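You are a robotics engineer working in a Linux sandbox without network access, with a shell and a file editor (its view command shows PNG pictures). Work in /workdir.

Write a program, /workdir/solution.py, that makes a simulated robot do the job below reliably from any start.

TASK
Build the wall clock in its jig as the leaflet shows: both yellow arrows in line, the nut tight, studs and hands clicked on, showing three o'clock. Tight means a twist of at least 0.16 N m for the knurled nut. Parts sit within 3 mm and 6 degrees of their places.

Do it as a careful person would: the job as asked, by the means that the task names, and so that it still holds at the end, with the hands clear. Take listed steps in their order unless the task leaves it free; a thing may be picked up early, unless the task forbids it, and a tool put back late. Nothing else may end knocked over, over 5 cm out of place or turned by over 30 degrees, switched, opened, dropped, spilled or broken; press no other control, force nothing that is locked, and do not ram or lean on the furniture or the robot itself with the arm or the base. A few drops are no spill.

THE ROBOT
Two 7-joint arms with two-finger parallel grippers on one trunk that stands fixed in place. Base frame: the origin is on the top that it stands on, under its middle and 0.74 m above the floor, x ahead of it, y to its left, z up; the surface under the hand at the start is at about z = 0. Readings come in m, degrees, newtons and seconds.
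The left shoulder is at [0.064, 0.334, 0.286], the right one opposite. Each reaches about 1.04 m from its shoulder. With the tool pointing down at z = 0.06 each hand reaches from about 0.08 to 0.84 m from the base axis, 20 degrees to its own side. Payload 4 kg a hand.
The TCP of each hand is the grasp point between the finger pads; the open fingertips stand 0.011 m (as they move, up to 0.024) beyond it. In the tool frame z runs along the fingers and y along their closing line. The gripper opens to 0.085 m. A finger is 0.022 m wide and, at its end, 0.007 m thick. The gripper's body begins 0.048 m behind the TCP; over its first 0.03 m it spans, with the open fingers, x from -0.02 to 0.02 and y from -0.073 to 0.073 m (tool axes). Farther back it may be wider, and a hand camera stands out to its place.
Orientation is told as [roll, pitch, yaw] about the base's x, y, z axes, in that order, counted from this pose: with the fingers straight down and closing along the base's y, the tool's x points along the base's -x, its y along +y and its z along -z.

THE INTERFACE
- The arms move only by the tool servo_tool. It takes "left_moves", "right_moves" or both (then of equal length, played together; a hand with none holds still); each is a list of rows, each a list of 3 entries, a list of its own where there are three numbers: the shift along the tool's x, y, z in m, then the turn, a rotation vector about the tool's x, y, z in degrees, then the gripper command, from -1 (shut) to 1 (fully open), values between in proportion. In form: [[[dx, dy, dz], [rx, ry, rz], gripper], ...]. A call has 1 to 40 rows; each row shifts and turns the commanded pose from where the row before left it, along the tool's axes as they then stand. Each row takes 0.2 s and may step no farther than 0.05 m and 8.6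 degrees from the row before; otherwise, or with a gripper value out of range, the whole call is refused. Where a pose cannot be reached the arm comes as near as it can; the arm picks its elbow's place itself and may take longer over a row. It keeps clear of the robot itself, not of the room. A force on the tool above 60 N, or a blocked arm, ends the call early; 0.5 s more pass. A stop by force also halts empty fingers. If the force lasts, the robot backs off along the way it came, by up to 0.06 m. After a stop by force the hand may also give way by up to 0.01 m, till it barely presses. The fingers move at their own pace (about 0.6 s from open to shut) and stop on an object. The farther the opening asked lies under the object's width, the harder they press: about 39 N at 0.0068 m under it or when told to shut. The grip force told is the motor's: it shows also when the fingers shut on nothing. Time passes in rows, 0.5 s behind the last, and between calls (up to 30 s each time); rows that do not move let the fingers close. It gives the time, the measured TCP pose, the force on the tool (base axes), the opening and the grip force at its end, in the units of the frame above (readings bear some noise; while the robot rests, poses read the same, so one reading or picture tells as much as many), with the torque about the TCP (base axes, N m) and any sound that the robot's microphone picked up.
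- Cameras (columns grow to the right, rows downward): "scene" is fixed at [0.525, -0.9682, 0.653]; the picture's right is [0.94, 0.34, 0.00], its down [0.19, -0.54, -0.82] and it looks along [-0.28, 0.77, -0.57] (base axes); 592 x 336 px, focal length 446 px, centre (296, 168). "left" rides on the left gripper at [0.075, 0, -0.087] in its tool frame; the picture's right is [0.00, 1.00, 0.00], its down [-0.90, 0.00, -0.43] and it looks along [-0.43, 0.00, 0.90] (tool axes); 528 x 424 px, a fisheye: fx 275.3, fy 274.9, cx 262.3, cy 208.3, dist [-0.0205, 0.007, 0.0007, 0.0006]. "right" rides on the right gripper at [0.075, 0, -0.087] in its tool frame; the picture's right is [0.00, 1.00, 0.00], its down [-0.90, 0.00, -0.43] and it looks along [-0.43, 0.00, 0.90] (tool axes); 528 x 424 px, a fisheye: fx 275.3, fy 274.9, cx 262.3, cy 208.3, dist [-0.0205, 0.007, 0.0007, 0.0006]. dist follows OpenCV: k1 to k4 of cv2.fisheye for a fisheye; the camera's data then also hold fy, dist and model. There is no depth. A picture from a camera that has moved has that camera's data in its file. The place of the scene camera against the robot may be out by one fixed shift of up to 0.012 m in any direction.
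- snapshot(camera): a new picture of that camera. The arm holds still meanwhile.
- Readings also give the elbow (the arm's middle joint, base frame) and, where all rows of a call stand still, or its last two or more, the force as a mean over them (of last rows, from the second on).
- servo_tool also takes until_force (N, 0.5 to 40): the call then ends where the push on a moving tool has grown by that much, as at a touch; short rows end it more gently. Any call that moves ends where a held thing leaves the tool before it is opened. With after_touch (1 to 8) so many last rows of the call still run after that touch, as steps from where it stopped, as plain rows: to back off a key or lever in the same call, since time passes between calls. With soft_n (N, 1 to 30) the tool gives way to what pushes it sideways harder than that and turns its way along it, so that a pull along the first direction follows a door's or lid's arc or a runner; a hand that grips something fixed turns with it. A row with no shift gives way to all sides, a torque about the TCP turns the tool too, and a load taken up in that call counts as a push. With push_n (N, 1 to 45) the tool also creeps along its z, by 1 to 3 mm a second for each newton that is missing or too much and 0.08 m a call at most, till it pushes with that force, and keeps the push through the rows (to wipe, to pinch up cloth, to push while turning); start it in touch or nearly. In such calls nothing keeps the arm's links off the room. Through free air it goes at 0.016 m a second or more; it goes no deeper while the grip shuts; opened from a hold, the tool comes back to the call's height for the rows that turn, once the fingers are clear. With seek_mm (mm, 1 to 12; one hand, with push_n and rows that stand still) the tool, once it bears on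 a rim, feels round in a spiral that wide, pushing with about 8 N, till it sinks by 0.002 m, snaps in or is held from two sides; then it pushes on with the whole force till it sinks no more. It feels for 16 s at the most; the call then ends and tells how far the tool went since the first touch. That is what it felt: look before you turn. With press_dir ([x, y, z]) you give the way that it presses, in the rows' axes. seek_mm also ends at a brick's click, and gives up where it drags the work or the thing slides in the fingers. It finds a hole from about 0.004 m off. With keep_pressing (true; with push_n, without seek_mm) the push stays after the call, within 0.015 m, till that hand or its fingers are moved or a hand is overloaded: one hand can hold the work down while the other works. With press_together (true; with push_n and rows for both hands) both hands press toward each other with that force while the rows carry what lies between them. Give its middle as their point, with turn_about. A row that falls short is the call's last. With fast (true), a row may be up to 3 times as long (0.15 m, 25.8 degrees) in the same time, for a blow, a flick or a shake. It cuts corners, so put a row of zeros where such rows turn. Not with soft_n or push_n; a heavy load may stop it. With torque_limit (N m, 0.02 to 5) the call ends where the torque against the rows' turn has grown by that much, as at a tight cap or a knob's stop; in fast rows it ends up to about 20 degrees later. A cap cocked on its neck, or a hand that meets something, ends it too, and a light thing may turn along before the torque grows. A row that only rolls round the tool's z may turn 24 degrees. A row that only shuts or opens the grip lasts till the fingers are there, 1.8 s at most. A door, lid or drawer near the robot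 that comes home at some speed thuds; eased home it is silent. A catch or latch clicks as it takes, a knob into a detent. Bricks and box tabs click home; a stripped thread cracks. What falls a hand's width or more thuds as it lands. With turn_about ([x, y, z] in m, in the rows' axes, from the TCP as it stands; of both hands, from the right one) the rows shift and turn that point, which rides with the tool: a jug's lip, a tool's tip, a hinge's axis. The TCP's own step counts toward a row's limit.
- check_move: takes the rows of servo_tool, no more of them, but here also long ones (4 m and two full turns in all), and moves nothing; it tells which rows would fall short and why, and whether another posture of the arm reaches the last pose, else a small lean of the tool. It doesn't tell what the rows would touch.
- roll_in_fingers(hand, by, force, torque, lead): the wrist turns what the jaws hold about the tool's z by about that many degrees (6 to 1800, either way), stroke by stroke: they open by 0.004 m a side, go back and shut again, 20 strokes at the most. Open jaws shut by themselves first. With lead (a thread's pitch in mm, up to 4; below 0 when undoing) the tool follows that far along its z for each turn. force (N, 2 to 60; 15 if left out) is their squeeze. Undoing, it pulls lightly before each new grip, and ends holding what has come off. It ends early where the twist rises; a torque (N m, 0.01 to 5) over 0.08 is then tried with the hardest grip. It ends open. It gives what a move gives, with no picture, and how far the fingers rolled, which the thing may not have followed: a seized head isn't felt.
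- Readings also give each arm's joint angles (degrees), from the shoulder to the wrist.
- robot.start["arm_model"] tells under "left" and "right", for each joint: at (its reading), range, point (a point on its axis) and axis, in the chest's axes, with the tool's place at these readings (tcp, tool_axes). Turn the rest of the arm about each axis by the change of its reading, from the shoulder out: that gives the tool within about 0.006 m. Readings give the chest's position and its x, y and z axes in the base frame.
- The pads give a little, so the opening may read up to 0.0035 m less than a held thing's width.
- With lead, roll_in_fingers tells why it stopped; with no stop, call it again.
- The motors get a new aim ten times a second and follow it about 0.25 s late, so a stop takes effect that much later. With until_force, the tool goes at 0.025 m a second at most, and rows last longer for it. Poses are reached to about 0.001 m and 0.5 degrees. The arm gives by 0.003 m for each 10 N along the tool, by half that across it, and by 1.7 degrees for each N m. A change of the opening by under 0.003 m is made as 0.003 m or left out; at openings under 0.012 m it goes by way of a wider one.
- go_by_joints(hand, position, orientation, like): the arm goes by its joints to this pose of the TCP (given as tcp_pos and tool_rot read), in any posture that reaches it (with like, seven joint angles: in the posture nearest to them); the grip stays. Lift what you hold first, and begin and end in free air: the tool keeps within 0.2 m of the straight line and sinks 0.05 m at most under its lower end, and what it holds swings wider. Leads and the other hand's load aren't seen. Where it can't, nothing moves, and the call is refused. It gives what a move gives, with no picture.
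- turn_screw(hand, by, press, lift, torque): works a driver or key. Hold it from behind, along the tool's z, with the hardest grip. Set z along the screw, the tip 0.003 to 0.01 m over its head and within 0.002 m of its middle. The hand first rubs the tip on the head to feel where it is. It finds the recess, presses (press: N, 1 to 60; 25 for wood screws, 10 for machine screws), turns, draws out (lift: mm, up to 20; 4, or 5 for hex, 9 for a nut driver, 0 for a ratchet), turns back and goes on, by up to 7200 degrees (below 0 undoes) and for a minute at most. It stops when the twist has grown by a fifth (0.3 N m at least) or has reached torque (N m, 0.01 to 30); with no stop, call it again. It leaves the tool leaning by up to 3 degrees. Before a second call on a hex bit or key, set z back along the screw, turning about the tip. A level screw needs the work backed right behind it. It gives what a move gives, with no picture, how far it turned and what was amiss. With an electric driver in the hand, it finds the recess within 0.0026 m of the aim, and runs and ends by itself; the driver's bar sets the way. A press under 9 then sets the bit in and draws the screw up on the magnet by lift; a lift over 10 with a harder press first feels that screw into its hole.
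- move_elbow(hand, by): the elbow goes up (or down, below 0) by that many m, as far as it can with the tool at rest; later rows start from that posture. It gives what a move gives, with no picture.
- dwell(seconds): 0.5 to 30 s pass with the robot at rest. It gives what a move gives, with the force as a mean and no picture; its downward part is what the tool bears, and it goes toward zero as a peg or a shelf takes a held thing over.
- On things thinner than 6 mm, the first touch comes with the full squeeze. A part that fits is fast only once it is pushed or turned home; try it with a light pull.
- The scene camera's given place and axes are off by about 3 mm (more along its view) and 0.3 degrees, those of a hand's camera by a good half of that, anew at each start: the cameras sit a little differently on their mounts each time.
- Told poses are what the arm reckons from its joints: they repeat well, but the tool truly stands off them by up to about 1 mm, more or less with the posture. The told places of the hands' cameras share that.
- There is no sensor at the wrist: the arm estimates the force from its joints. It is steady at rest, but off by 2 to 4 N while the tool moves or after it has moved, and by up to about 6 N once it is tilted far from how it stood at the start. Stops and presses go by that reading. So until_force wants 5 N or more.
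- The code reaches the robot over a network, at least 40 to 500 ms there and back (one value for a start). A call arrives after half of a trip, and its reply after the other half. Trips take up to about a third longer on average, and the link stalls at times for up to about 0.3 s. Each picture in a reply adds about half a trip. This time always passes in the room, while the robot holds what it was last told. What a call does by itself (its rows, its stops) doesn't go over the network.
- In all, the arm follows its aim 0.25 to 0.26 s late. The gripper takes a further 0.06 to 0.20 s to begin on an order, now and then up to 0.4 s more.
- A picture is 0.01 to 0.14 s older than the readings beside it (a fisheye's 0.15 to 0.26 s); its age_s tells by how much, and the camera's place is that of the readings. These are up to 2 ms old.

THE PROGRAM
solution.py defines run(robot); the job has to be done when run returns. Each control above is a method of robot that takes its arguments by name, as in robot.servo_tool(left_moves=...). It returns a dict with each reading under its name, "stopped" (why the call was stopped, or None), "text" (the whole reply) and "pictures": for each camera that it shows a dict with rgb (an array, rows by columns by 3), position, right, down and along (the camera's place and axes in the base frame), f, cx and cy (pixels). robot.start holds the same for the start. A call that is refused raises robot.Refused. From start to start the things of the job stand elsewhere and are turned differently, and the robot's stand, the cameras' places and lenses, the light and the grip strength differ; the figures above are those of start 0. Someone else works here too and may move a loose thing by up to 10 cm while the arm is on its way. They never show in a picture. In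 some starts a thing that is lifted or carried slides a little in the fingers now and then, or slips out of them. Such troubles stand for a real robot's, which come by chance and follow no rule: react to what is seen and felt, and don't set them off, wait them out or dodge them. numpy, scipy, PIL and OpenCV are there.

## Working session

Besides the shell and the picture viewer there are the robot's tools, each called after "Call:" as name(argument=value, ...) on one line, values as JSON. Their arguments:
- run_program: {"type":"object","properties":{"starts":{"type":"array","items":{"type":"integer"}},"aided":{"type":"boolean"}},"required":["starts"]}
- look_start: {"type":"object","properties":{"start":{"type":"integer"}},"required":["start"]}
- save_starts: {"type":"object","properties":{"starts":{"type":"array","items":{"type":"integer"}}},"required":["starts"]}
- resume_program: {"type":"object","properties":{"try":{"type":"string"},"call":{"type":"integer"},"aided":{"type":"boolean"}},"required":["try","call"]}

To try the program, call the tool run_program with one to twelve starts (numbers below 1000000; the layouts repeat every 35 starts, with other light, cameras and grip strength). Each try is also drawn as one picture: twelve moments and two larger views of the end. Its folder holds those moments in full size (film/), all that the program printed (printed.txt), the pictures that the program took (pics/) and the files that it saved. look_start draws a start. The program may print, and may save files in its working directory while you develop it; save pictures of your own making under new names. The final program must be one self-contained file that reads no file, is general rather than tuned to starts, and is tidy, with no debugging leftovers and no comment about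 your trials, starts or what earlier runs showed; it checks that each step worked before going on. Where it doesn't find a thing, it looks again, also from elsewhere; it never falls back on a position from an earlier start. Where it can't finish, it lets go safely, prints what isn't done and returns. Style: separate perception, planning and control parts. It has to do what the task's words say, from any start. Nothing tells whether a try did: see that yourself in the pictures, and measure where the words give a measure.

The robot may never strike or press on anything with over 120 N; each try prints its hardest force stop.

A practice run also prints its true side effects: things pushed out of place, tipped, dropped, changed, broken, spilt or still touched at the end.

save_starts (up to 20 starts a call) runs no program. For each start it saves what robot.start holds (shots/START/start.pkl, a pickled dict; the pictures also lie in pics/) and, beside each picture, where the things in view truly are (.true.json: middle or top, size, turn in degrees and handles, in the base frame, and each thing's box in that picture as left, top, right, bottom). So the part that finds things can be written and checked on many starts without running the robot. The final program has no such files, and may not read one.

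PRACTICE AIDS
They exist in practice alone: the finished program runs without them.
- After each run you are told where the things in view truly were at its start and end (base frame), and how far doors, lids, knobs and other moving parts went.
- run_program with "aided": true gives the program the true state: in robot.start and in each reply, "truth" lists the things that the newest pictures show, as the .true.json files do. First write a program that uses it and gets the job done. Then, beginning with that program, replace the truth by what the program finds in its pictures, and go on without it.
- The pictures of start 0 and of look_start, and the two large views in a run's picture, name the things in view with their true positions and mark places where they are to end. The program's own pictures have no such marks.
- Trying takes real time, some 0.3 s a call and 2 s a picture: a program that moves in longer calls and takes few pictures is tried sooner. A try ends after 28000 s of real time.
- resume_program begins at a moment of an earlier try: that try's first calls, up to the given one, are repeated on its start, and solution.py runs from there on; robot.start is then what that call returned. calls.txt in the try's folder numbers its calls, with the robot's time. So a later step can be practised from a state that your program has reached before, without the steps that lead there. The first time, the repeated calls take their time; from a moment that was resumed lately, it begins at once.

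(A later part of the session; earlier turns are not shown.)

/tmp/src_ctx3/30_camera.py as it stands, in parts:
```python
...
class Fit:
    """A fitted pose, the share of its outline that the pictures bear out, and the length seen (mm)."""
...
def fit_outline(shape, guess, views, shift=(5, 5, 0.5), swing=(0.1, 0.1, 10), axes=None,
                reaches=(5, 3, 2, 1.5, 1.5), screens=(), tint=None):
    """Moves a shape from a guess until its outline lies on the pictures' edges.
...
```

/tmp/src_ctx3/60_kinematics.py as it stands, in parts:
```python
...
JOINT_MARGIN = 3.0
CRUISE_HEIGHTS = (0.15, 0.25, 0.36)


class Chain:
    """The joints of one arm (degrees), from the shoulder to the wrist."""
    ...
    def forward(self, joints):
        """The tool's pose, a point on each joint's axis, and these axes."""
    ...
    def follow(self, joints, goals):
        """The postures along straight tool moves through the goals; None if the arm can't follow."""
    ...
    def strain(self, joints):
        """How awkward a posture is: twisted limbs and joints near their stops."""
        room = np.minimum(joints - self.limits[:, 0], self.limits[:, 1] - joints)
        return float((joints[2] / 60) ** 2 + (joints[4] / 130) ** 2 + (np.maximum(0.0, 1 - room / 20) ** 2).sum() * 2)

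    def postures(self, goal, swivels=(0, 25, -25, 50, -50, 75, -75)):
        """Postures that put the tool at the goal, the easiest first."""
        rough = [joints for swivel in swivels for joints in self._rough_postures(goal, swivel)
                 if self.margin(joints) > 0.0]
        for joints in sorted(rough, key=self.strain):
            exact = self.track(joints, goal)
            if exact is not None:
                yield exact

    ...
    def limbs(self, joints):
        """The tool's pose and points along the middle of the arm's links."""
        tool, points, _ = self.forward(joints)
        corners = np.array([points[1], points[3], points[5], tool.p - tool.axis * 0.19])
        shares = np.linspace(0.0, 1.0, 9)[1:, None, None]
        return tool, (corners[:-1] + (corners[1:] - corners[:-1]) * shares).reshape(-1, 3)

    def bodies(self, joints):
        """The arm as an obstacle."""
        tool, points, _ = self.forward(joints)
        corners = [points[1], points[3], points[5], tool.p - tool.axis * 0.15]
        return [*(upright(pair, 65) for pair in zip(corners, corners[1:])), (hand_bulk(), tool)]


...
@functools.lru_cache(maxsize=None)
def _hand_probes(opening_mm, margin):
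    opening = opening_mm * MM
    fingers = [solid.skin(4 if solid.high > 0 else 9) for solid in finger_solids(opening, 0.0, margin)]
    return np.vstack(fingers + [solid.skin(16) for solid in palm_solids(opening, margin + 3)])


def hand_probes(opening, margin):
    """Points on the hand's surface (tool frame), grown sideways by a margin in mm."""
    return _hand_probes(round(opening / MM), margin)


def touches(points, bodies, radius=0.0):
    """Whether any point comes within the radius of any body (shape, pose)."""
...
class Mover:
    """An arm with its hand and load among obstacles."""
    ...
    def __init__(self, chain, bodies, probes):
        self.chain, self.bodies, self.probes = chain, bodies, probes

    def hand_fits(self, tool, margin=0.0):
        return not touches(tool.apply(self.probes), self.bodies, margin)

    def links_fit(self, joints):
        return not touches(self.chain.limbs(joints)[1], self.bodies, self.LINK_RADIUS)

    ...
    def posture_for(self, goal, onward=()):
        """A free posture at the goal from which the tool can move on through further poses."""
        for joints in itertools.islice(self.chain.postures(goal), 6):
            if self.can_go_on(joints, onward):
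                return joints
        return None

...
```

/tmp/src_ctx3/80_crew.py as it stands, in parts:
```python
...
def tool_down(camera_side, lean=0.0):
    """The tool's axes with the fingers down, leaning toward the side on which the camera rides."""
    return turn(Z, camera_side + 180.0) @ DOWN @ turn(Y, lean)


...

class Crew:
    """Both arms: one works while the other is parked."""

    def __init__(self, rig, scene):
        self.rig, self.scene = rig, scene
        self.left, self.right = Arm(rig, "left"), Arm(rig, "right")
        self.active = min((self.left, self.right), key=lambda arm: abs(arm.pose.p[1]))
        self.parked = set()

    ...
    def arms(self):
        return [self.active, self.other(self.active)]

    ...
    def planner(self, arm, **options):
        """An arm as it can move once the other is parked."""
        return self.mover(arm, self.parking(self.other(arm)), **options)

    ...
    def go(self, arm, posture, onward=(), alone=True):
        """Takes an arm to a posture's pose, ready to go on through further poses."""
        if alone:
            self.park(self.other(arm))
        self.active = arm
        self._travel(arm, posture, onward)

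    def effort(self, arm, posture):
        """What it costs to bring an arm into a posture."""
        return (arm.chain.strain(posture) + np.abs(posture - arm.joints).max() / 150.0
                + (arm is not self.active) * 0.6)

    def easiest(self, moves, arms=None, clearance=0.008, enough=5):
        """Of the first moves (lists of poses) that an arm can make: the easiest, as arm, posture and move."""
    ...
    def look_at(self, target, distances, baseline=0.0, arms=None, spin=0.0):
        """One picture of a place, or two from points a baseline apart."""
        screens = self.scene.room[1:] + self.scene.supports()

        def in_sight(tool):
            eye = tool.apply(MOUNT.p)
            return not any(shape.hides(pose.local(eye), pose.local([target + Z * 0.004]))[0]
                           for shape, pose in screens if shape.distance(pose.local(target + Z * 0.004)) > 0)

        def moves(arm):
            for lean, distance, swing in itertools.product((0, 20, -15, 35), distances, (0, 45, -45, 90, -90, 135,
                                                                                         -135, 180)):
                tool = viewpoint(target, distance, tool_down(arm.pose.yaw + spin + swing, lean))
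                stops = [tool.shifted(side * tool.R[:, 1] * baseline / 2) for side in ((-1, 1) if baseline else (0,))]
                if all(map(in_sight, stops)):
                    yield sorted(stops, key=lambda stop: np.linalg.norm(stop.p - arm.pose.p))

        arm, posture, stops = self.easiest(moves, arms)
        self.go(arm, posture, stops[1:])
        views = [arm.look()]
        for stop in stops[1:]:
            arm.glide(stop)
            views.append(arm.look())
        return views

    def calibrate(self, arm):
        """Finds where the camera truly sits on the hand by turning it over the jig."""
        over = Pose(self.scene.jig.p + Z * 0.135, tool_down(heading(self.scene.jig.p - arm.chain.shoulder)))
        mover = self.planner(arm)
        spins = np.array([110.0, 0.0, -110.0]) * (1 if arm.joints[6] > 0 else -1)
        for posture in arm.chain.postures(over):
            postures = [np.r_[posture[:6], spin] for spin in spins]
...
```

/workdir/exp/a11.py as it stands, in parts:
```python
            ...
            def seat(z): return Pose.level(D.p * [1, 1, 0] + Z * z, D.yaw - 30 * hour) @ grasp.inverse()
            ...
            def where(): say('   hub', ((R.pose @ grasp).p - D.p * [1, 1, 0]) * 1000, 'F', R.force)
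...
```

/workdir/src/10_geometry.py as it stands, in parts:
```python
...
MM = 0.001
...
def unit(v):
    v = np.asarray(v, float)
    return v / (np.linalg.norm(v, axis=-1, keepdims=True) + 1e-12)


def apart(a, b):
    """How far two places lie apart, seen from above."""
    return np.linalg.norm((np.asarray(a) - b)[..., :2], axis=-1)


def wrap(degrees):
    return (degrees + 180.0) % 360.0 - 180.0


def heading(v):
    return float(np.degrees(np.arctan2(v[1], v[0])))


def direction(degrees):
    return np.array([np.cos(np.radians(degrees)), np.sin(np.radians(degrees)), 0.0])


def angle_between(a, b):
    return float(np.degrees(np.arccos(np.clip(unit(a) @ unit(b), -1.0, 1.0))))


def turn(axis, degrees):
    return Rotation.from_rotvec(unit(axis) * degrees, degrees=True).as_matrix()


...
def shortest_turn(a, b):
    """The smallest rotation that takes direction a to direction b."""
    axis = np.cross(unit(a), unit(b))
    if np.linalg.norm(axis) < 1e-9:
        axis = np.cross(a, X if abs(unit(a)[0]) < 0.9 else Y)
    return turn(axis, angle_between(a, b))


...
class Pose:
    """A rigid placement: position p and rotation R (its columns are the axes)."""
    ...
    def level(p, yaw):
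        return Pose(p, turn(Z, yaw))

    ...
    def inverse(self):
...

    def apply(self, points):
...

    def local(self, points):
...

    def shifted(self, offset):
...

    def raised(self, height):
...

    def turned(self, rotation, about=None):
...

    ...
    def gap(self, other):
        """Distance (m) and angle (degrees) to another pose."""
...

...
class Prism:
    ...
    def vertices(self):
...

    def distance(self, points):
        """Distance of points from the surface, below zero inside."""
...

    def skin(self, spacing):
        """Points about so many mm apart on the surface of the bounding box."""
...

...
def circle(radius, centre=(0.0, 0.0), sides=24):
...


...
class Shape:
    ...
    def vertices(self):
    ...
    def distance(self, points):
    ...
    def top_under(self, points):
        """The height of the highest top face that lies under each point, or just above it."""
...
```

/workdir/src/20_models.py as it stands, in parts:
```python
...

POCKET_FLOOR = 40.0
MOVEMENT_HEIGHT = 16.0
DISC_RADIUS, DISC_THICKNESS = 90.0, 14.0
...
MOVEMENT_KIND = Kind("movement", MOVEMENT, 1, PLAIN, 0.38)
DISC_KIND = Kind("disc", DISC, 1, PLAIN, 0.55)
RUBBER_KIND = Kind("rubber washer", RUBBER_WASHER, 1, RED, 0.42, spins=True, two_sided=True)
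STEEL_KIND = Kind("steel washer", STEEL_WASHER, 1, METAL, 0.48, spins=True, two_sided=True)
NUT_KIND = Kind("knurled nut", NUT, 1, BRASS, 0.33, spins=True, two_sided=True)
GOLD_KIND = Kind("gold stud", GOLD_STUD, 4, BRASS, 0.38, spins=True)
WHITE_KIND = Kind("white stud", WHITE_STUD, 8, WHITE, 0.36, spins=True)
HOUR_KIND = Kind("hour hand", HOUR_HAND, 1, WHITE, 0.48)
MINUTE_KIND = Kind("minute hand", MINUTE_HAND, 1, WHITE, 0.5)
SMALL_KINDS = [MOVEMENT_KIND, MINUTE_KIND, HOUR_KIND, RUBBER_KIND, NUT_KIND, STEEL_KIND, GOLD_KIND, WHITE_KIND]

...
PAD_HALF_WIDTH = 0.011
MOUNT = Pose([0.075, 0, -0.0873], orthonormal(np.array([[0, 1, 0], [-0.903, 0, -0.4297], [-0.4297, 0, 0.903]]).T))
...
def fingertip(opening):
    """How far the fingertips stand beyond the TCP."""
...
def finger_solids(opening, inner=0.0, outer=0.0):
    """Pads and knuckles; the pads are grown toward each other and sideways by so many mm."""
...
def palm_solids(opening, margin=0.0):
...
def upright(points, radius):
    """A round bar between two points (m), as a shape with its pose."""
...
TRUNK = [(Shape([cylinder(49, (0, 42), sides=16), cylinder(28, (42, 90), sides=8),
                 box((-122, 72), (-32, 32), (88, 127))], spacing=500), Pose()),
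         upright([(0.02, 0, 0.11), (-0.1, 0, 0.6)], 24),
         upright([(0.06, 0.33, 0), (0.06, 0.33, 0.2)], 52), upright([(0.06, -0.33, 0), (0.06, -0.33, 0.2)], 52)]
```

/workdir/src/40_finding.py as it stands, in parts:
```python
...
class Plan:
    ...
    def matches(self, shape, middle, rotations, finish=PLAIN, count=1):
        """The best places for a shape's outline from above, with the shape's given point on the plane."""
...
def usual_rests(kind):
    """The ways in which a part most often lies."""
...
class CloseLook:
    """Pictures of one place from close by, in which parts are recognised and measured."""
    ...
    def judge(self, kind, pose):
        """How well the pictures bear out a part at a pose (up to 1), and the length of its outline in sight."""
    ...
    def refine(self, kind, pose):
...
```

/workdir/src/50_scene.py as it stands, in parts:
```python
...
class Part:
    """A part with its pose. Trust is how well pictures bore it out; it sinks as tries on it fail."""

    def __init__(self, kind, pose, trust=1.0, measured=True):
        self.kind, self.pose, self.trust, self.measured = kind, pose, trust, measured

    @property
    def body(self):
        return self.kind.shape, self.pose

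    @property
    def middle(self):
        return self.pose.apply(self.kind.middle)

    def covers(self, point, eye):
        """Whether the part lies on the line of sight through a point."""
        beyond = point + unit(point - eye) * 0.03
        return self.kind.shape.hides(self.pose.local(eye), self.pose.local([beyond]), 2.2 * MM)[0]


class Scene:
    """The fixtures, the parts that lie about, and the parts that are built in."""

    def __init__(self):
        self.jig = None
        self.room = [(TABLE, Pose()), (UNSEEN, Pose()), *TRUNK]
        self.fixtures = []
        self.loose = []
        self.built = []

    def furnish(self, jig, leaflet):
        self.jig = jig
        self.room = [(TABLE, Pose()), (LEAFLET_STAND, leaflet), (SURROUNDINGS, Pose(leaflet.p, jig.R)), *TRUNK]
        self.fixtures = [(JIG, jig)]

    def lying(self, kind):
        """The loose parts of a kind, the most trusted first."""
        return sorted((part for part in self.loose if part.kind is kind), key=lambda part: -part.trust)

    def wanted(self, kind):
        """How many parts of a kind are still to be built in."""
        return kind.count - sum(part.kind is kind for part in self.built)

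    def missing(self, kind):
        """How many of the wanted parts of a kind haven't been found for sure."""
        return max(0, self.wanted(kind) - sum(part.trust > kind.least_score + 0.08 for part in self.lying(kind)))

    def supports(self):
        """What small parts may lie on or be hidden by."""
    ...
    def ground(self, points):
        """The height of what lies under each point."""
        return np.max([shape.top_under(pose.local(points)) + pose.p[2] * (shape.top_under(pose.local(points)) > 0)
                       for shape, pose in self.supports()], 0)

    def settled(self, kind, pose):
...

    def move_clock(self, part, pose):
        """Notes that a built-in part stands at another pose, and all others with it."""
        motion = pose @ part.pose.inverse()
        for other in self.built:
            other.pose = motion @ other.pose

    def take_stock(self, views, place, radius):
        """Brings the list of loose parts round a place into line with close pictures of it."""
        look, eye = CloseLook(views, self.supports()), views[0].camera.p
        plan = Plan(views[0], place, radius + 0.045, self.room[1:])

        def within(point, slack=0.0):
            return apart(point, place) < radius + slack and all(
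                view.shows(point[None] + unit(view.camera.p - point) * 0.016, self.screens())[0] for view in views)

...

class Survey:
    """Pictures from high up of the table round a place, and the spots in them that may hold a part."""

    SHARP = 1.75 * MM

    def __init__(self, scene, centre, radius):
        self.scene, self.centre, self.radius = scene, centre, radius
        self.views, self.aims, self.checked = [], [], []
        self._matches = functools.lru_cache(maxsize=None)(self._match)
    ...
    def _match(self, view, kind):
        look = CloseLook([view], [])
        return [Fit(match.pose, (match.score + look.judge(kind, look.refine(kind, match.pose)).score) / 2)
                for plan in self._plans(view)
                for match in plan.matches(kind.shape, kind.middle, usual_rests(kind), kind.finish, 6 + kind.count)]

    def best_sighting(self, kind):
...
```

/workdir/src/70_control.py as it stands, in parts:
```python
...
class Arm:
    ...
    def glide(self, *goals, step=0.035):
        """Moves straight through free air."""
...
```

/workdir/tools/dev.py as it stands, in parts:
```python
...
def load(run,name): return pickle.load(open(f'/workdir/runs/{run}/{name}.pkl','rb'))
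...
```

```bash
cd /workdir; python3 - <<'E'
p='/workdir/src/50_scene.py'; s=open(p).read()
s=s.replace('''        look = CloseLook([view], [])
        return [Fit(match.pose, (match.score + look.judge(kind, look.refine(kind, match.pose)).score) / 2)
                for plan in self._plans(view)
                for match in plan.matches(kind.shape, kind.middle, usual_rests(kind), kind.finish, 6 + kind.count)]
''','''        matches = [match for plan in self._plans(view)
                   for match in plan.matches(kind.shape, kind.middle, usual_rests(kind), kind.finish, 6 + kind.count)]
        if kind in STUD_KINDS:
            return matches
        look = CloseLook([view], [])
        return [Fit(match.pose, (match.score + look.judge(kind, look.refine(kind, match.pose)).score) / 2)
                for match in matches]
''')
s=s.replace('''        return np.max([shape.top_under(pose.local(points)) + pose.p[2] * (shape.top_under(pose.local(points)) > 0)
                       for shape, pose in self.supports()], 0)
''','''        tops = [(shape.top_under(pose.local(points)), pose.p[2]) for shape, pose in self.supports()]
        return np.max([np.where(top > 0, top + level, 0.0) for top, level in tops], 0)
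''')
a=s.index('    def move_clock'); b=s.index('    def take_stock')
s=s[:a]+'''    @property
    def base(self):
        """What the next parts are built onto: the movement, and later the disc."""
        return [part for part in self.built if part.kind in (MOVEMENT_KIND, DISC_KIND)][-1]

    def refit_clock(self, view, screens=()):
        """Follows the clock, which has some play in its jig, in a picture; tells whether that showed it."""
        base = self.base
        height = DISC_LEVEL if base.kind is DISC_KIND else POCKET_FLOOR
        guess = Pose.level([*base.pose.p[:2], height * MM], base.pose.yaw)
        screens = [*screens, *(part.body for part in self.built if part is not base)]
        fit = max((fit_outline(base.kind.shape, guess, [view], (3, 3, 0.7), (0.1, 0.1, 3), screens=screens,
                               reaches=(reach, 0.6 * reach, 3, 2, 1.5, 1.5)) for reach in (4, 12)),
                  key=lambda fit: fit.score)
        if fit.score > 0.35:
            motion = fit.pose @ base.pose.inverse()
            for part in self.built:
                part.pose = motion @ part.pose
        return fit.score > 0.35

    def confirm(self, part, view):
        """Brings a loose part's pose up to date from one picture; tells whether it is still there."""
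        look = CloseLook([view], self.supports())
        fit = max((look.judge(part.kind, fit_outline(
            part.kind.shape, part.pose, [view], (2, 2, 0.1), (0.1, 0.1, 8), reaches=(reach, 3, 2, 1.5, 1.5),
            screens=self.supports(), tint=part.kind.finish.tint).pose) for reach in (3, 7)), key=lambda fit: fit.score)
        part.measured = fit.score > max(0.8 * part.kind.least_score, 0.6 * part.trust)
        if part.measured:
            part.pose = fit.pose
        return part.measured

    def find_on_seat(self, kind, seat, view):
        """The best fit for a part that sits on its seat or stands straight above it."""
        look = CloseLook([view], self.supports())
        play = 2.5 if kind is MOVEMENT_KIND else 0.4
        return max((look.judge(kind, fit_outline(
            kind.shape, seat.raised(height * MM), [view], (play, play, 1), (0.3, 0.3, 4), screens=self.supports(),
            reaches=(2 + 2 * play, 3, 2, 1.5, 1.5), tint=kind.finish.tint).pose)
            for height in range(0, 3 if kind is MOVEMENT_KIND else 24, 2)), key=lambda fit: fit.score)

'''+s[b:]
s=s.replace('''class Survey:''','''def measure_load(view, load):
    """A held part's pose in the tool frame, as it shows between the fingers."""
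    look = CloseLook([view], [])
    guess = view.tool @ load.pose
    middle = guess.apply(load.kind.middle)
    fits = [look.judge(load.kind, fit_outline(
        load.kind.shape, guess.turned(turn(view.tool.R[:, 1], tip), middle), [view], (2, 0.4, 0.3), (0.4, 1.5, 3),
        view.tool.R, (reach, 3, 2, 1.5, 1.5), tint=load.kind.finish.tint).pose) for reach in (3, 7) for tip in (0,)]
    best = max(fits, key=lambda fit: fit.score)
    return Fit(view.tool.inverse() @ best.pose, best.score)


class Survey:''')
open(p,'w').write(s)
p='/workdir/src/20_models.py'; s=open(p).read()
s=s.replace("SMALL_KINDS = [MOVEMENT_KIND, MINUTE_KIND, HOUR_KIND, RUBBER_KIND, NUT_KIND, STEEL_KIND, GOLD_KIND, WHITE_KIND]","STUD_KINDS, HAND_KINDS, WASHER_KINDS = [GOLD_KIND, WHITE_KIND], [MINUTE_KIND, HOUR_KIND], [RUBBER_KIND, STEEL_KIND]\nSMALL_KINDS = [MOVEMENT_KIND, *HAND_KINDS, NUT_KIND, *WASHER_KINDS, *STUD_KINDS]")
s=s.replace("POCKET_FLOOR = 40.0\n","POCKET_FLOOR, DISC_LEVEL, SHAFT_TOP = 40.0, 52.0, 91.0\n")
open(p,'w').write(s)
p='/workdir/src/60_kinematics.py'; s=open(p).read()
s=s.replace('''        self.chain, self.bodies, self.probes = chain, bodies, probes

    def hand_fits(self, tool, margin=0.0):
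        return not touches(tool.apply(self.probes), self.bodies, margin)
''','''        self.chain, self.bodies, self.probes = chain, bodies, probes
        self.column = upright([chain.shoulder - Z * 0.09, chain.shoulder + Z * 0.06], 75)

    def hand_fits(self, tool, margin=0.0, probes=None):
        return not touches(tool.apply(self.probes if probes is None else probes), [*self.bodies, self.column], margin)
''')
s=s.replace('''def _hand_probes(opening_mm, margin):
    opening = opening_mm * MM
    fingers = [solid.skin(4 if solid.high > 0 else 9) for solid in finger_solids(opening, 0.0, margin)]
    return np.vstack(fingers + [solid.skin(16) for solid in palm_solids(opening, margin + 3)])


def hand_probes(opening, margin):
    """Points on the hand's surface (tool frame), grown sideways by a margin in mm."""
    return _hand_probes(round(opening / MM), margin)
''','''def _hand_probes(opening_mm, margin, closing):
    opening = opening_mm * MM
    fingers = [solid.skin(3 if solid.high > 0 else 8) for solid in finger_solids(opening, closing, margin)]
    return np.vstack(fingers + [solid.skin(14) for solid in palm_solids(opening, margin + 3)])


def hand_probes(opening, margin, closing=0.0):
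    """Points on the hand's surface (tool frame), grown by a margin, with the pads swept inward by closing (mm)."""
    return _hand_probes(round(opening / MM), margin, closing)
''')
open(p,'w').write(s)
E
cat > src/65_grasps.py <<'E'


# ======================================================================================
# Planning: grasps and places
# ======================================================================================

STAND_OFF = 0.045
LIFT = 0.05
PAD_CLEARANCE = 0.8 * MM
MAX_LEAN, MAX_INCLINE = 63.0, 36.0
JIG_SHADOW = 0.12


class Grip:
    """A way to hold a part: closing lines, the width along them, and a patch for the pads to cover (mm)."""

    def __init__(self, lines, width, patch, least_cover, squeeze=99.0, cost=0.0):
        self.lines, self.width, self.patch = lines, width * MM, np.array(patch) * MM
        self.least_cover, self.clench, self.cost = least_cover, max(0.0, width - squeeze) * MM, cost
        self.centre = self.patch.mean(0)


def along_axis(low, high):
    return np.linspace(low * Z, high * Z, 19)


def across_axis(radius, height):
    return [np.r_[spot, height] for share in (0.5, 1.0) for spot in circle(radius * share, sides=10)]


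AROUND = [direction(angle) for angle in range(0, 360, 15)]
END_GRIP = Grip([Z, -Z], 15.5, across_axis(2.2, 1.25), 0.95, cost=1.0)
HUB_GRIPS = [Grip([direction(angle) for angle in (90, 270, 75, 105, 255, 285)], 14.0, along_axis(1, 7), 0.55),
             Grip([Z, -Z], 7.0, across_axis(6, 3.5), 0.3, cost=0.5)]
GRIPS = {MOVEMENT_KIND: [Grip(AROUND[::6], 55.6, along_axis(8, 16), 0.75, squeeze=18)],
         RUBBER_KIND: [Grip(AROUND, 26.0, along_axis(-1.7, 2), 0.2, squeeze=3)],
         STEEL_KIND: [Grip(AROUND, 22.8, along_axis(-1.3, 1.6), 0.15, squeeze=3)],
         NUT_KIND: [Grip(AROUND, 23.2, along_axis(1.5, 7), 0.6, squeeze=3)],
         GOLD_KIND: [Grip(AROUND, 17.6, along_axis(0, 9), 0.4), END_GRIP],
         WHITE_KIND: [Grip(AROUND, 11.8, along_axis(0, 9), 0.4), END_GRIP],
         HOUR_KIND: HUB_GRIPS, MINUTE_KIND: HUB_GRIPS}


class Grasp:
    """The tool's pose in a part's frame, and the room (m) that each open pad leaves."""

    def __init__(self, grip, tool, spare):
        self.grip, self.tool, self.spare = grip, tool, spare
        self.opening = grip.width + 2 * spare
        self.probes = hand_probes(self.opening, 0.8, spare / MM)

    @property
    def slant(self):
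        return angle_between(-self.tool.axis, Z)

    def pad_corners(self):
        """The corners of the open fingertips, in the part's frame."""
        return self.tool.apply([[x * PAD_HALF_WIDTH, side * (self.opening / 2 + y), fingertip(self.grip.width)]
                                for x in (-1, 1) for side in (-1, 1) for y in (0.0, 7.5 * MM)])


def backed(tool, distance):
    return tool.shifted(-tool.axis * distance)


def tidy_pose(kind, pose):
    """The same pose of a round part with its upper face as z and its y axis level."""
    if kind.two_sided and pose.tilt > 90:
        pose = pose @ Pose(2 * kind.middle, turn(X, 180))
    return Pose(pose.p, turn(Z, heading(pose.axis)) @ turn(Y, pose.tilt)) if kind.spins else pose


class Seat:
    """A part's place in the clock: on the jig for the movement, else on the movement or the disc.

    The pads stay above floor (mm, in the part's frame), and the tool slants by no more than slant.
    """

    LIMITS = {MOVEMENT_KIND: (8.5, 5), RUBBER_KIND: (-4.5, 40), STEEL_KIND: (-4.5, 40), NUT_KIND: (1.0, 3),
              GOLD_KIND: (2.0, 15), WHITE_KIND: (2.0, 15), HOUR_KIND: (1.0, 15), MINUTE_KIND: (1.0, 15)}

    def __init__(self, scene, kind, offset, yaw=0.0, name=None):
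        self.scene, self.kind, self.name = scene, kind, name or kind.name
        self.offset = Pose.level(np.array(offset) * MM, yaw)
        self.floor, self.slant = self.LIMITS[kind][0] * MM, self.LIMITS[kind][1]

    @property
    def pose(self):
        return (self.scene.jig if self.kind is MOVEMENT_KIND else self.scene.base.pose) @ self.offset

    @property
    def hover(self):
        """How high over the seat the held part is looked at."""
        if self.kind is MOVEMENT_KIND or self.kind in STUD_KINDS:
            return 0.035
        return (SHAFT_TOP + 15) * MM - self.pose.p[2]

    def lean(self, axes):
        """How far the tool leans here if it holds the part with these axes; None if it can't."""
        slant = angle_between(-axes[:, 2], Z)
        return slant if slant <= self.slant else None

    def drop(self, grasp):
        """How far above the seat the part is let go, so that the pads stay clear."""
        return max(0.0, PAD_CLEARANCE - grasp.pad_corners()[:, 2].min())

    def tools(self, grasp):
        spins = range(0, 360, 20) if self.kind.spins else [0]
        return [[(self.pose @ Pose.level(np.zeros(3), spin) @ grasp.tool).raised(self.drop(grasp)) for spin in spins]]


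class Rest:
    """Free spots on the table where a part may be left with a given tilt; with None, as it lies now."""

    hover = 0.035

    def __init__(self, scene, part, tilt):
        self.scene, self.part, self.tilt = scene, part, tilt
        self.now_up = part.pose.R[2]
        self.floor = part.kind.shape.low[2] + PAD_CLEARANCE if tilt == 0 else -1.0
        self.spots = self._free_spots()

    def _free_spots(self):
        scene, here = self.scene, self.part.middle * [1.0, 1.0, 0.0]
        standing = [pose.apply(shape.vertices()) for shape, pose in scene.fixtures + TRUNK]
        standing += [part.middle[None] for part in scene.loose if part.pose.p[2] < 0.02]
        table = cv2.convexHull(np.vstack(standing)[:, :2].astype(np.float32))
        ticks = np.arange(-0.45, 0.45, 0.02)
        spots = np.stack(np.meshgrid(ticks, ticks, [0.0]), -1).reshape(-1, 3) + scene.jig.p
        spots = spots[[cv2.pointPolygonTest(table, tuple(spot[:2]), False) > 0 for spot in spots]]
        stays = self.tilt is not None and self.part.pose.tilt - self.tilt > 20 and self.part.middle[2] < 0.02
        spots = np.vstack([here, spots]) if stays else spots[apart(spots, here) > 0.04]
        room = self.part.kind.radius + 0.03
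        for shape, pose in scene.bodies(but=self.part)[1:]:
            for height in (0.005, 0.055):
                spots = spots[shape.distance(pose.local(spots + Z * height)) > room]
        spots = spots[(apart(spots, scene.jig.p) > JIG_SHADOW + room) & (spots[:, 0] > 0.1)]
        chosen = []
        for spot in spots[np.argsort(apart(spots, here) + 0.5 * apart(spots, scene.jig.p))]:
            if len(chosen) < 8 and all(apart(spot, other) > 0.06 for other in chosen):
                chosen.append(spot)
        return chosen

    def _up(self, axes):
        """The direction in the part's frame that is to point up."""
        if self.tilt is None:
            return self.now_up
        return turn(np.cross(Z, -axes[:, 2]) + 1e-9 * X, self.tilt) @ Z

    def lean(self, axes):
        up = self._up(axes)
        lean = angle_between(up, -axes[:, 2])
        return lean if lean <= MAX_LEAN and abs(angle_between(up, axes[:, 1]) - 90) <= MAX_INCLINE else None

    def tools(self, grasp):
        kind, up = self.part.kind, self._up(grasp.tool.R)
        lowest = min((kind.shape.vertices() @ up).min(), (grasp.pad_corners() @ up).min() - 0.5 * MM)
        pose = Pose(np.zeros(3), shortest_turn(up, Z))
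        pose = pose.shifted(-pose.apply(kind.middle) * [1.0, 1.0, 0.0] - Z * lowest)
        return [[Pose.level(spot, spin) @ pose @ grasp.tool for spin in range(0, 360, 20)] for spot in self.spots]


def ways_to_rest(scene, part):
    """How a part can be brought nearer to standing free and upright, the best way first."""
    tilts = [0, 90] if part.kind in STUD_KINDS else [0, 55, 90]
    return (Rest(scene, part, tilt) for tilt in [*(t for t in tilts if t == 0 or t < part.pose.tilt - 20), None])


class Transfer:
    """Which arm takes a part with which grasp, from which posture, and to what goal."""

    def __init__(self, part, grasp, goal, arm, posture, cost):
        self.part, self.grasp, self.goal, self.arm, self.posture, self.cost = part, grasp, goal, arm, posture, cost


class GraspPlanner:
    """Chooses how a part is taken, so that it can be put where it is to go."""

    SIDES, DEPTHS = np.meshgrid(np.arange(-12, 12.1, 0.5) * MM, np.arange(-3, 8.1, 0.25) * MM)

    def __init__(self, crew):
        self.crew, self.scene = crew, crew.scene

    @staticmethod
    def _tool_axes(pose, line):
        """The ways (in the part's frame) in which the tool may stand with its pads closing along a line."""
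        up = pose.R[2]
        if abs(angle_between(up, line) - 90) > MAX_INCLINE:
            return []
        down = unit(line * (line @ up) - up)
        approaches = [turn(line, lean) @ down for lean in (0, 12, -12, 28, -28, 45, -45, 60, -60)]
        if abs(line[2]) < 0.01 and pose.tilt < 55:
            approaches = [-Z, *(approach for approach in approaches if angle_between(approach, -Z) > 6)]
        return [np.array([np.cross(line, approach), line, approach]).T for approach in approaches]

    def _place_pads(self, pose, grip, axes, floor, spare):
        """The tool's pose that covers most of a patch with the fingertips above both floors, and that cover."""
        sides, depths = self.SIDES.ravel(), self.DEPTHS.ravel()
        patch = (grip.patch - grip.centre) @ axes
        cover = ((np.abs(patch[:, :1] - sides) < PAD_HALF_WIDTH - 0.8 * MM) & (patch[:, 2:] < depths)).mean(0)
        tips = grip.centre + np.outer(sides, axes[:, 0]) + np.outer(depths, axes[:, 2])
        half_span = grip.width / 2 + spare + 7.5 * MM
        ground = self.scene.ground(pose.apply(grip.centre + np.outer([-1, 1], axes[:, 1]) * (half_span - 6 * MM))).max()

        def lowest(up):
            return tips @ up - abs(axes[:, 0] @ up) * PAD_HALF_WIDTH - abs(axes[:, 1] @ up) * half_span

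        clear = (lowest(Z) >= floor - 1e-6) & (lowest(pose.R[2]) + pose.p[2] >= ground + PAD_CLEARANCE - 1e-6)
        best = np.argmax(np.where(clear, cover - 4 * np.abs(sides) - 3 * depths, -1.0))
        return Pose(tips[best] - axes[:, 2] * fingertip(grip.width), axes), cover[best] * clear[best]

    def _grasps(self, part, goal, spare):
        """Grasps that suit a part and its goal, each with how awkward it is."""
        up = part.pose.R[2]
        for grip in GRIPS[part.kind]:
            for axes in (axes for line in grip.lines for axes in self._tool_axes(part.pose, line)):
                lean = goal.lean(axes)
                if lean is None:
                    continue
                tool, cover = self._place_pads(part.pose, grip, axes, goal.floor, spare)
                if cover >= grip.least_cover:
                    sight = angle_between(axes @ MOUNT.axis, -up)
                    angles = np.array([angle_between(axes[:, 2], -up) / 55, lean / (25 if isinstance(goal, Seat) else 55),
                                       (angle_between(axes[:, 1], up) - 90) / 20, max(0.0, sight - 45) / 30])
                    yield grip.cost + angles @ angles + 2 * (1 - cover), Grasp(grip, tool, spare)

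    def landing(self, mover, goal, grasp, joints):
        """The easiest way from a posture to a goal: the cost, the posture above it and the tool's pose; or None."""
        start = mover.chain.forward(joints)[0]
        for rank, tools in enumerate(goal.tools(grasp)):
            options = []
            for tool in sorted(tools, key=lambda tool: start.gap(tool)[1]):
                above = tool.raised(goal.hover)
                if len(options) < 3 and all(mover.hand_fits(pose, 0.0, grasp.probes)
                                            for pose in (tool, backed(tool, 0.02).raised(0.015), above)):
                    posture = mover.posture_for(above, [tool])
                    if posture is not None:
                        options.append((mover.chain.effort(joints, posture) + 0.05 * rank, posture, tool))
            if options:
                return min(options, key=lambda option: option[0])
        return None

    def _best(self, part, goal, arms):
        movers = {arm: self.crew.planner(arm, but=part) for arm in arms}
        options = [(cost + toll, grasp) for spare, toll in ((6 * MM, 0.0), (3.5 * MM, 0.6), (2 * MM, 1.6))
                   for cost, grasp in self._grasps(part, goal, spare)]
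        best = None
        for arm, mover in movers.items():
            tried = 0
            for cost, grasp in sorted(options, key=lambda o: o[0] + arm.pose.gap(part.pose @ o[1].tool)[1] / 600):
                if tried == 8 or (best and cost + self.crew.toll(arm) + 0.15 > best.cost):
                    continue
                tool = part.pose @ grasp.tool
                way = [*(backed(tool, back * MM) for back in (0, 1.5, 8, 18, 30, 45)), tool.raised(0.02), tool.raised(LIFT)]
                if not all(mover.hand_fits(pose, 0.0, grasp.probes) for pose in way):
                    continue
                posture = mover.posture_for(backed(tool, STAND_OFF), [tool, tool.raised(LIFT)])
                if posture is None or not mover.links_fit(mover.chain.follow(posture, [tool])[-1]):
                    continue
                tried += 1
                landing = self.landing(mover, goal, grasp, posture)
                if landing and (not best or cost + self.crew.effort(arm, posture) + landing[0] < best.cost):
                    best = Transfer(part, grasp, goal, arm, posture, cost + self.crew.effort(arm, posture) + landing[0])
        return best

    def transfer(self, part, goals, arms=None):
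        """The easiest transfer to the first goal that allows one; None if none does."""
        part.pose = tidy_pose(part.kind, part.pose)
        return next(filter(None, (self._best(part, goal, arms or self.crew.arms()) for goal in goals)), None)


class Straddle:
    """Two half open hands that straddle the disc's rim from opposite sides; the leader's camera rides inward."""

    OPENING = 0.06
    TOUCH = np.sqrt((DISC_RADIUS * MM) ** 2 - (OPENING / 2) ** 2) + PAD_HALF_WIDTH
    WIDE, BESIDE, TIGHT, HIGH = 0.03, 0.008, -0.007, 0.06
    CARRY = 0.105

    def __init__(self, leader, follower, side):
        self.arms, self.side = (leader, follower), side
        self.postures, self.turn, self.cost = None, 0.0, 0.0

    def tools(self, disc, gap):
        """Both tools' poses at a gap from the rim."""
        axes, height = tool_down(self.side + 180), Z * (1 * MM + fingertip(self.OPENING))
        return [disc @ Pose(sense * direction(self.side) * (self.TOUCH + gap) + height, axes) for sense in (1, -1)]

    def check(self, crew, disc, target):
        """Whether both arms can take the disc and carry it to the target; notes their first postures."""
        def at(pose, height):
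            return pose.raised(height - pose.p[2])

        stops = [(disc.pose.raised(self.HIGH), self.WIDE), (disc.pose, self.BESIDE), (at(disc.pose, self.CARRY), 0.0),
                 (at(target, self.CARRY), 0.0), (target.raised(-0.002), self.TIGHT), (target, self.BESIDE)]
        paths = list(zip(*(self.tools(pose, gap) for pose, gap in stops)))
        bodies = [body for body in crew.scene.bodies(but=disc)]
        movers = [Mover(arm.chain, bodies, hand_probes(self.OPENING, 1.5)) for arm in self.arms]
        if not all(mover.hand_fits(tool) for mover, path in zip(movers, paths) for tool in path):
            return False
        self.postures = [mover.posture_for(path[0], path[1:]) for mover, path in zip(movers, paths)]
        if any(posture is None for posture in self.postures):
            return False
        ends = [arm.chain.follow(posture, path[1:])[-1] for arm, posture, path in zip(self.arms, self.postures, paths)]
        self.cost = sum(arm.chain.strain(joints) for pair in (self.postures, ends) for arm, joints in zip(self.arms, pair))
        return not any(touches(self.arms[0].chain.limbs(first)[1], self.arms[1].chain.bodies(second)[:3], 0.075)
                       for first, second in (self.postures, ends))


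def plan_straddle(crew, disc, target):
    """The easiest way to carry the disc to its target, turning it as far toward the target's yaw as can be."""
    swing = wrap(target.yaw - disc.pose.yaw)
    for most in (90, 60, 30, 0):
        goal = Pose.level(target.p, disc.pose.yaw + np.clip(swing, -most, most))
        options = [Straddle(*arms, side) for arms in (crew.arms(), crew.arms()[::-1]) for side in range(0, 360, 10)]
        options = [option for option in options if option.check(crew, disc, goal)]
        if options:
            return min(options, key=lambda option: option.cost), goal
    return None, None
E
python3 - <<'E'
p='/workdir/src/80_crew.py'; s=open(p).read()
a=s.index('SIGHT = '); b=s.index('class Crew:')
chunk=s[a:b]; s=s[:a]+s[b:]
s=s.replace('''    def effort(self, arm, posture):
        """What it costs to bring an arm into a posture."""
        return (arm.chain.strain(posture) + np.abs(posture - arm.joints).max() / 150.0
                + (arm is not self.active) * 0.6)
''','''    def toll(self, arm):
        """What it costs to change over to an arm."""
        return 0.0 if arm is self.active else 0.6

    def effort(self, arm, posture):
        return arm.chain.effort(arm.joints, posture) + self.toll(arm)
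''')
s=s.replace('''        arm, posture, stops = self.easiest(moves, arms)
        self.go(arm, posture, stops[1:])
        views = [arm.look()]
        for stop in stops[1:]:
            arm.glide(stop)
            views.append(arm.look())
        return views
''','''        arm, posture, stops = self.easiest(moves, arms)
        self.go(arm, posture, stops[1:])
        views = [self.look(arm)]
        for stop in stops[1:]:
            arm.glide(stop)
            views.append(self.look(arm))
        return views

    def look(self, arm):
        """A picture from where an arm stands, in which both arms count as screens."""
        view = arm.look()
        view.screens += [link for each in self.arms() for link in each.chain.bodies(each.joints, 50)[:2]]
        return view
''')
s=s.replace("        screens = self.scene.room[1:] + self.scene.supports()\n","        screens = self.scene.screens()\n")
open(p,'w').write(s)
p='/workdir/src/60_kinematics.py'; s=open(p).read()
s=s.replace("CRUISE_HEIGHTS = (0.15, 0.25, 0.36)\n\n\n","CRUISE_HEIGHTS = (0.15, 0.25, 0.36)\n"+chunk)
s=s.replace('''    def postures(self, goal''','''    def effort(self, joints, posture):
        """What it costs to go from one posture into another."""
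        return self.strain(posture) + float(np.abs(posture - joints).max()) / 150.0

    def postures(self, goal''')
s=s.replace("def bodies(self, joints):","def bodies(self, joints, radius=65):").replace("upright(pair, 65)","upright(pair, radius)")
open(p,'w').write(s)
E
sed -n 1,30p src/60_kinematics.py
```

```text
# ======================================================================================
# Planning: kinematics, clearance and routes
# ======================================================================================

JOINT_MARGIN = 3.0
CRUISE_HEIGHTS = (0.15, 0.25, 0.36)
SIGHT = np.array([-np.sin(np.radians(13.0)), 0.0, np.cos(np.radians(13.0))])


def tool_down(camera_side, lean=0.0):
    """The tool's axes with the fingers down, leaning toward the side on which the camera rides."""
    return turn(Z, camera_side + 180.0) @ DOWN @ turn(Y, lean)


def viewpoint(target, distance, axes):
    """The tool's pose from which its camera sees a target clear of the fingers."""
    return Pose(target - axes @ (MOUNT.p + distance * SIGHT), axes)


class Chain:
    """The joints of one arm (degrees), from the shoulder to the wrist."""

    def __init__(self, start, hand):
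        model = start["arm_model"][hand]
        chest = Pose(start["chest position"], orthonormal(np.array(start["chest axes"], float).T))
        self.limits = np.array(model["range"], float)
        self._anchor(chest @ Pose(model["tcp"], orthonormal(np.array(model["tool_axes"], float).T)),
                     chest.apply(model["point"]), unit(np.array(model["axis"], float) @ chest.R.T))
```

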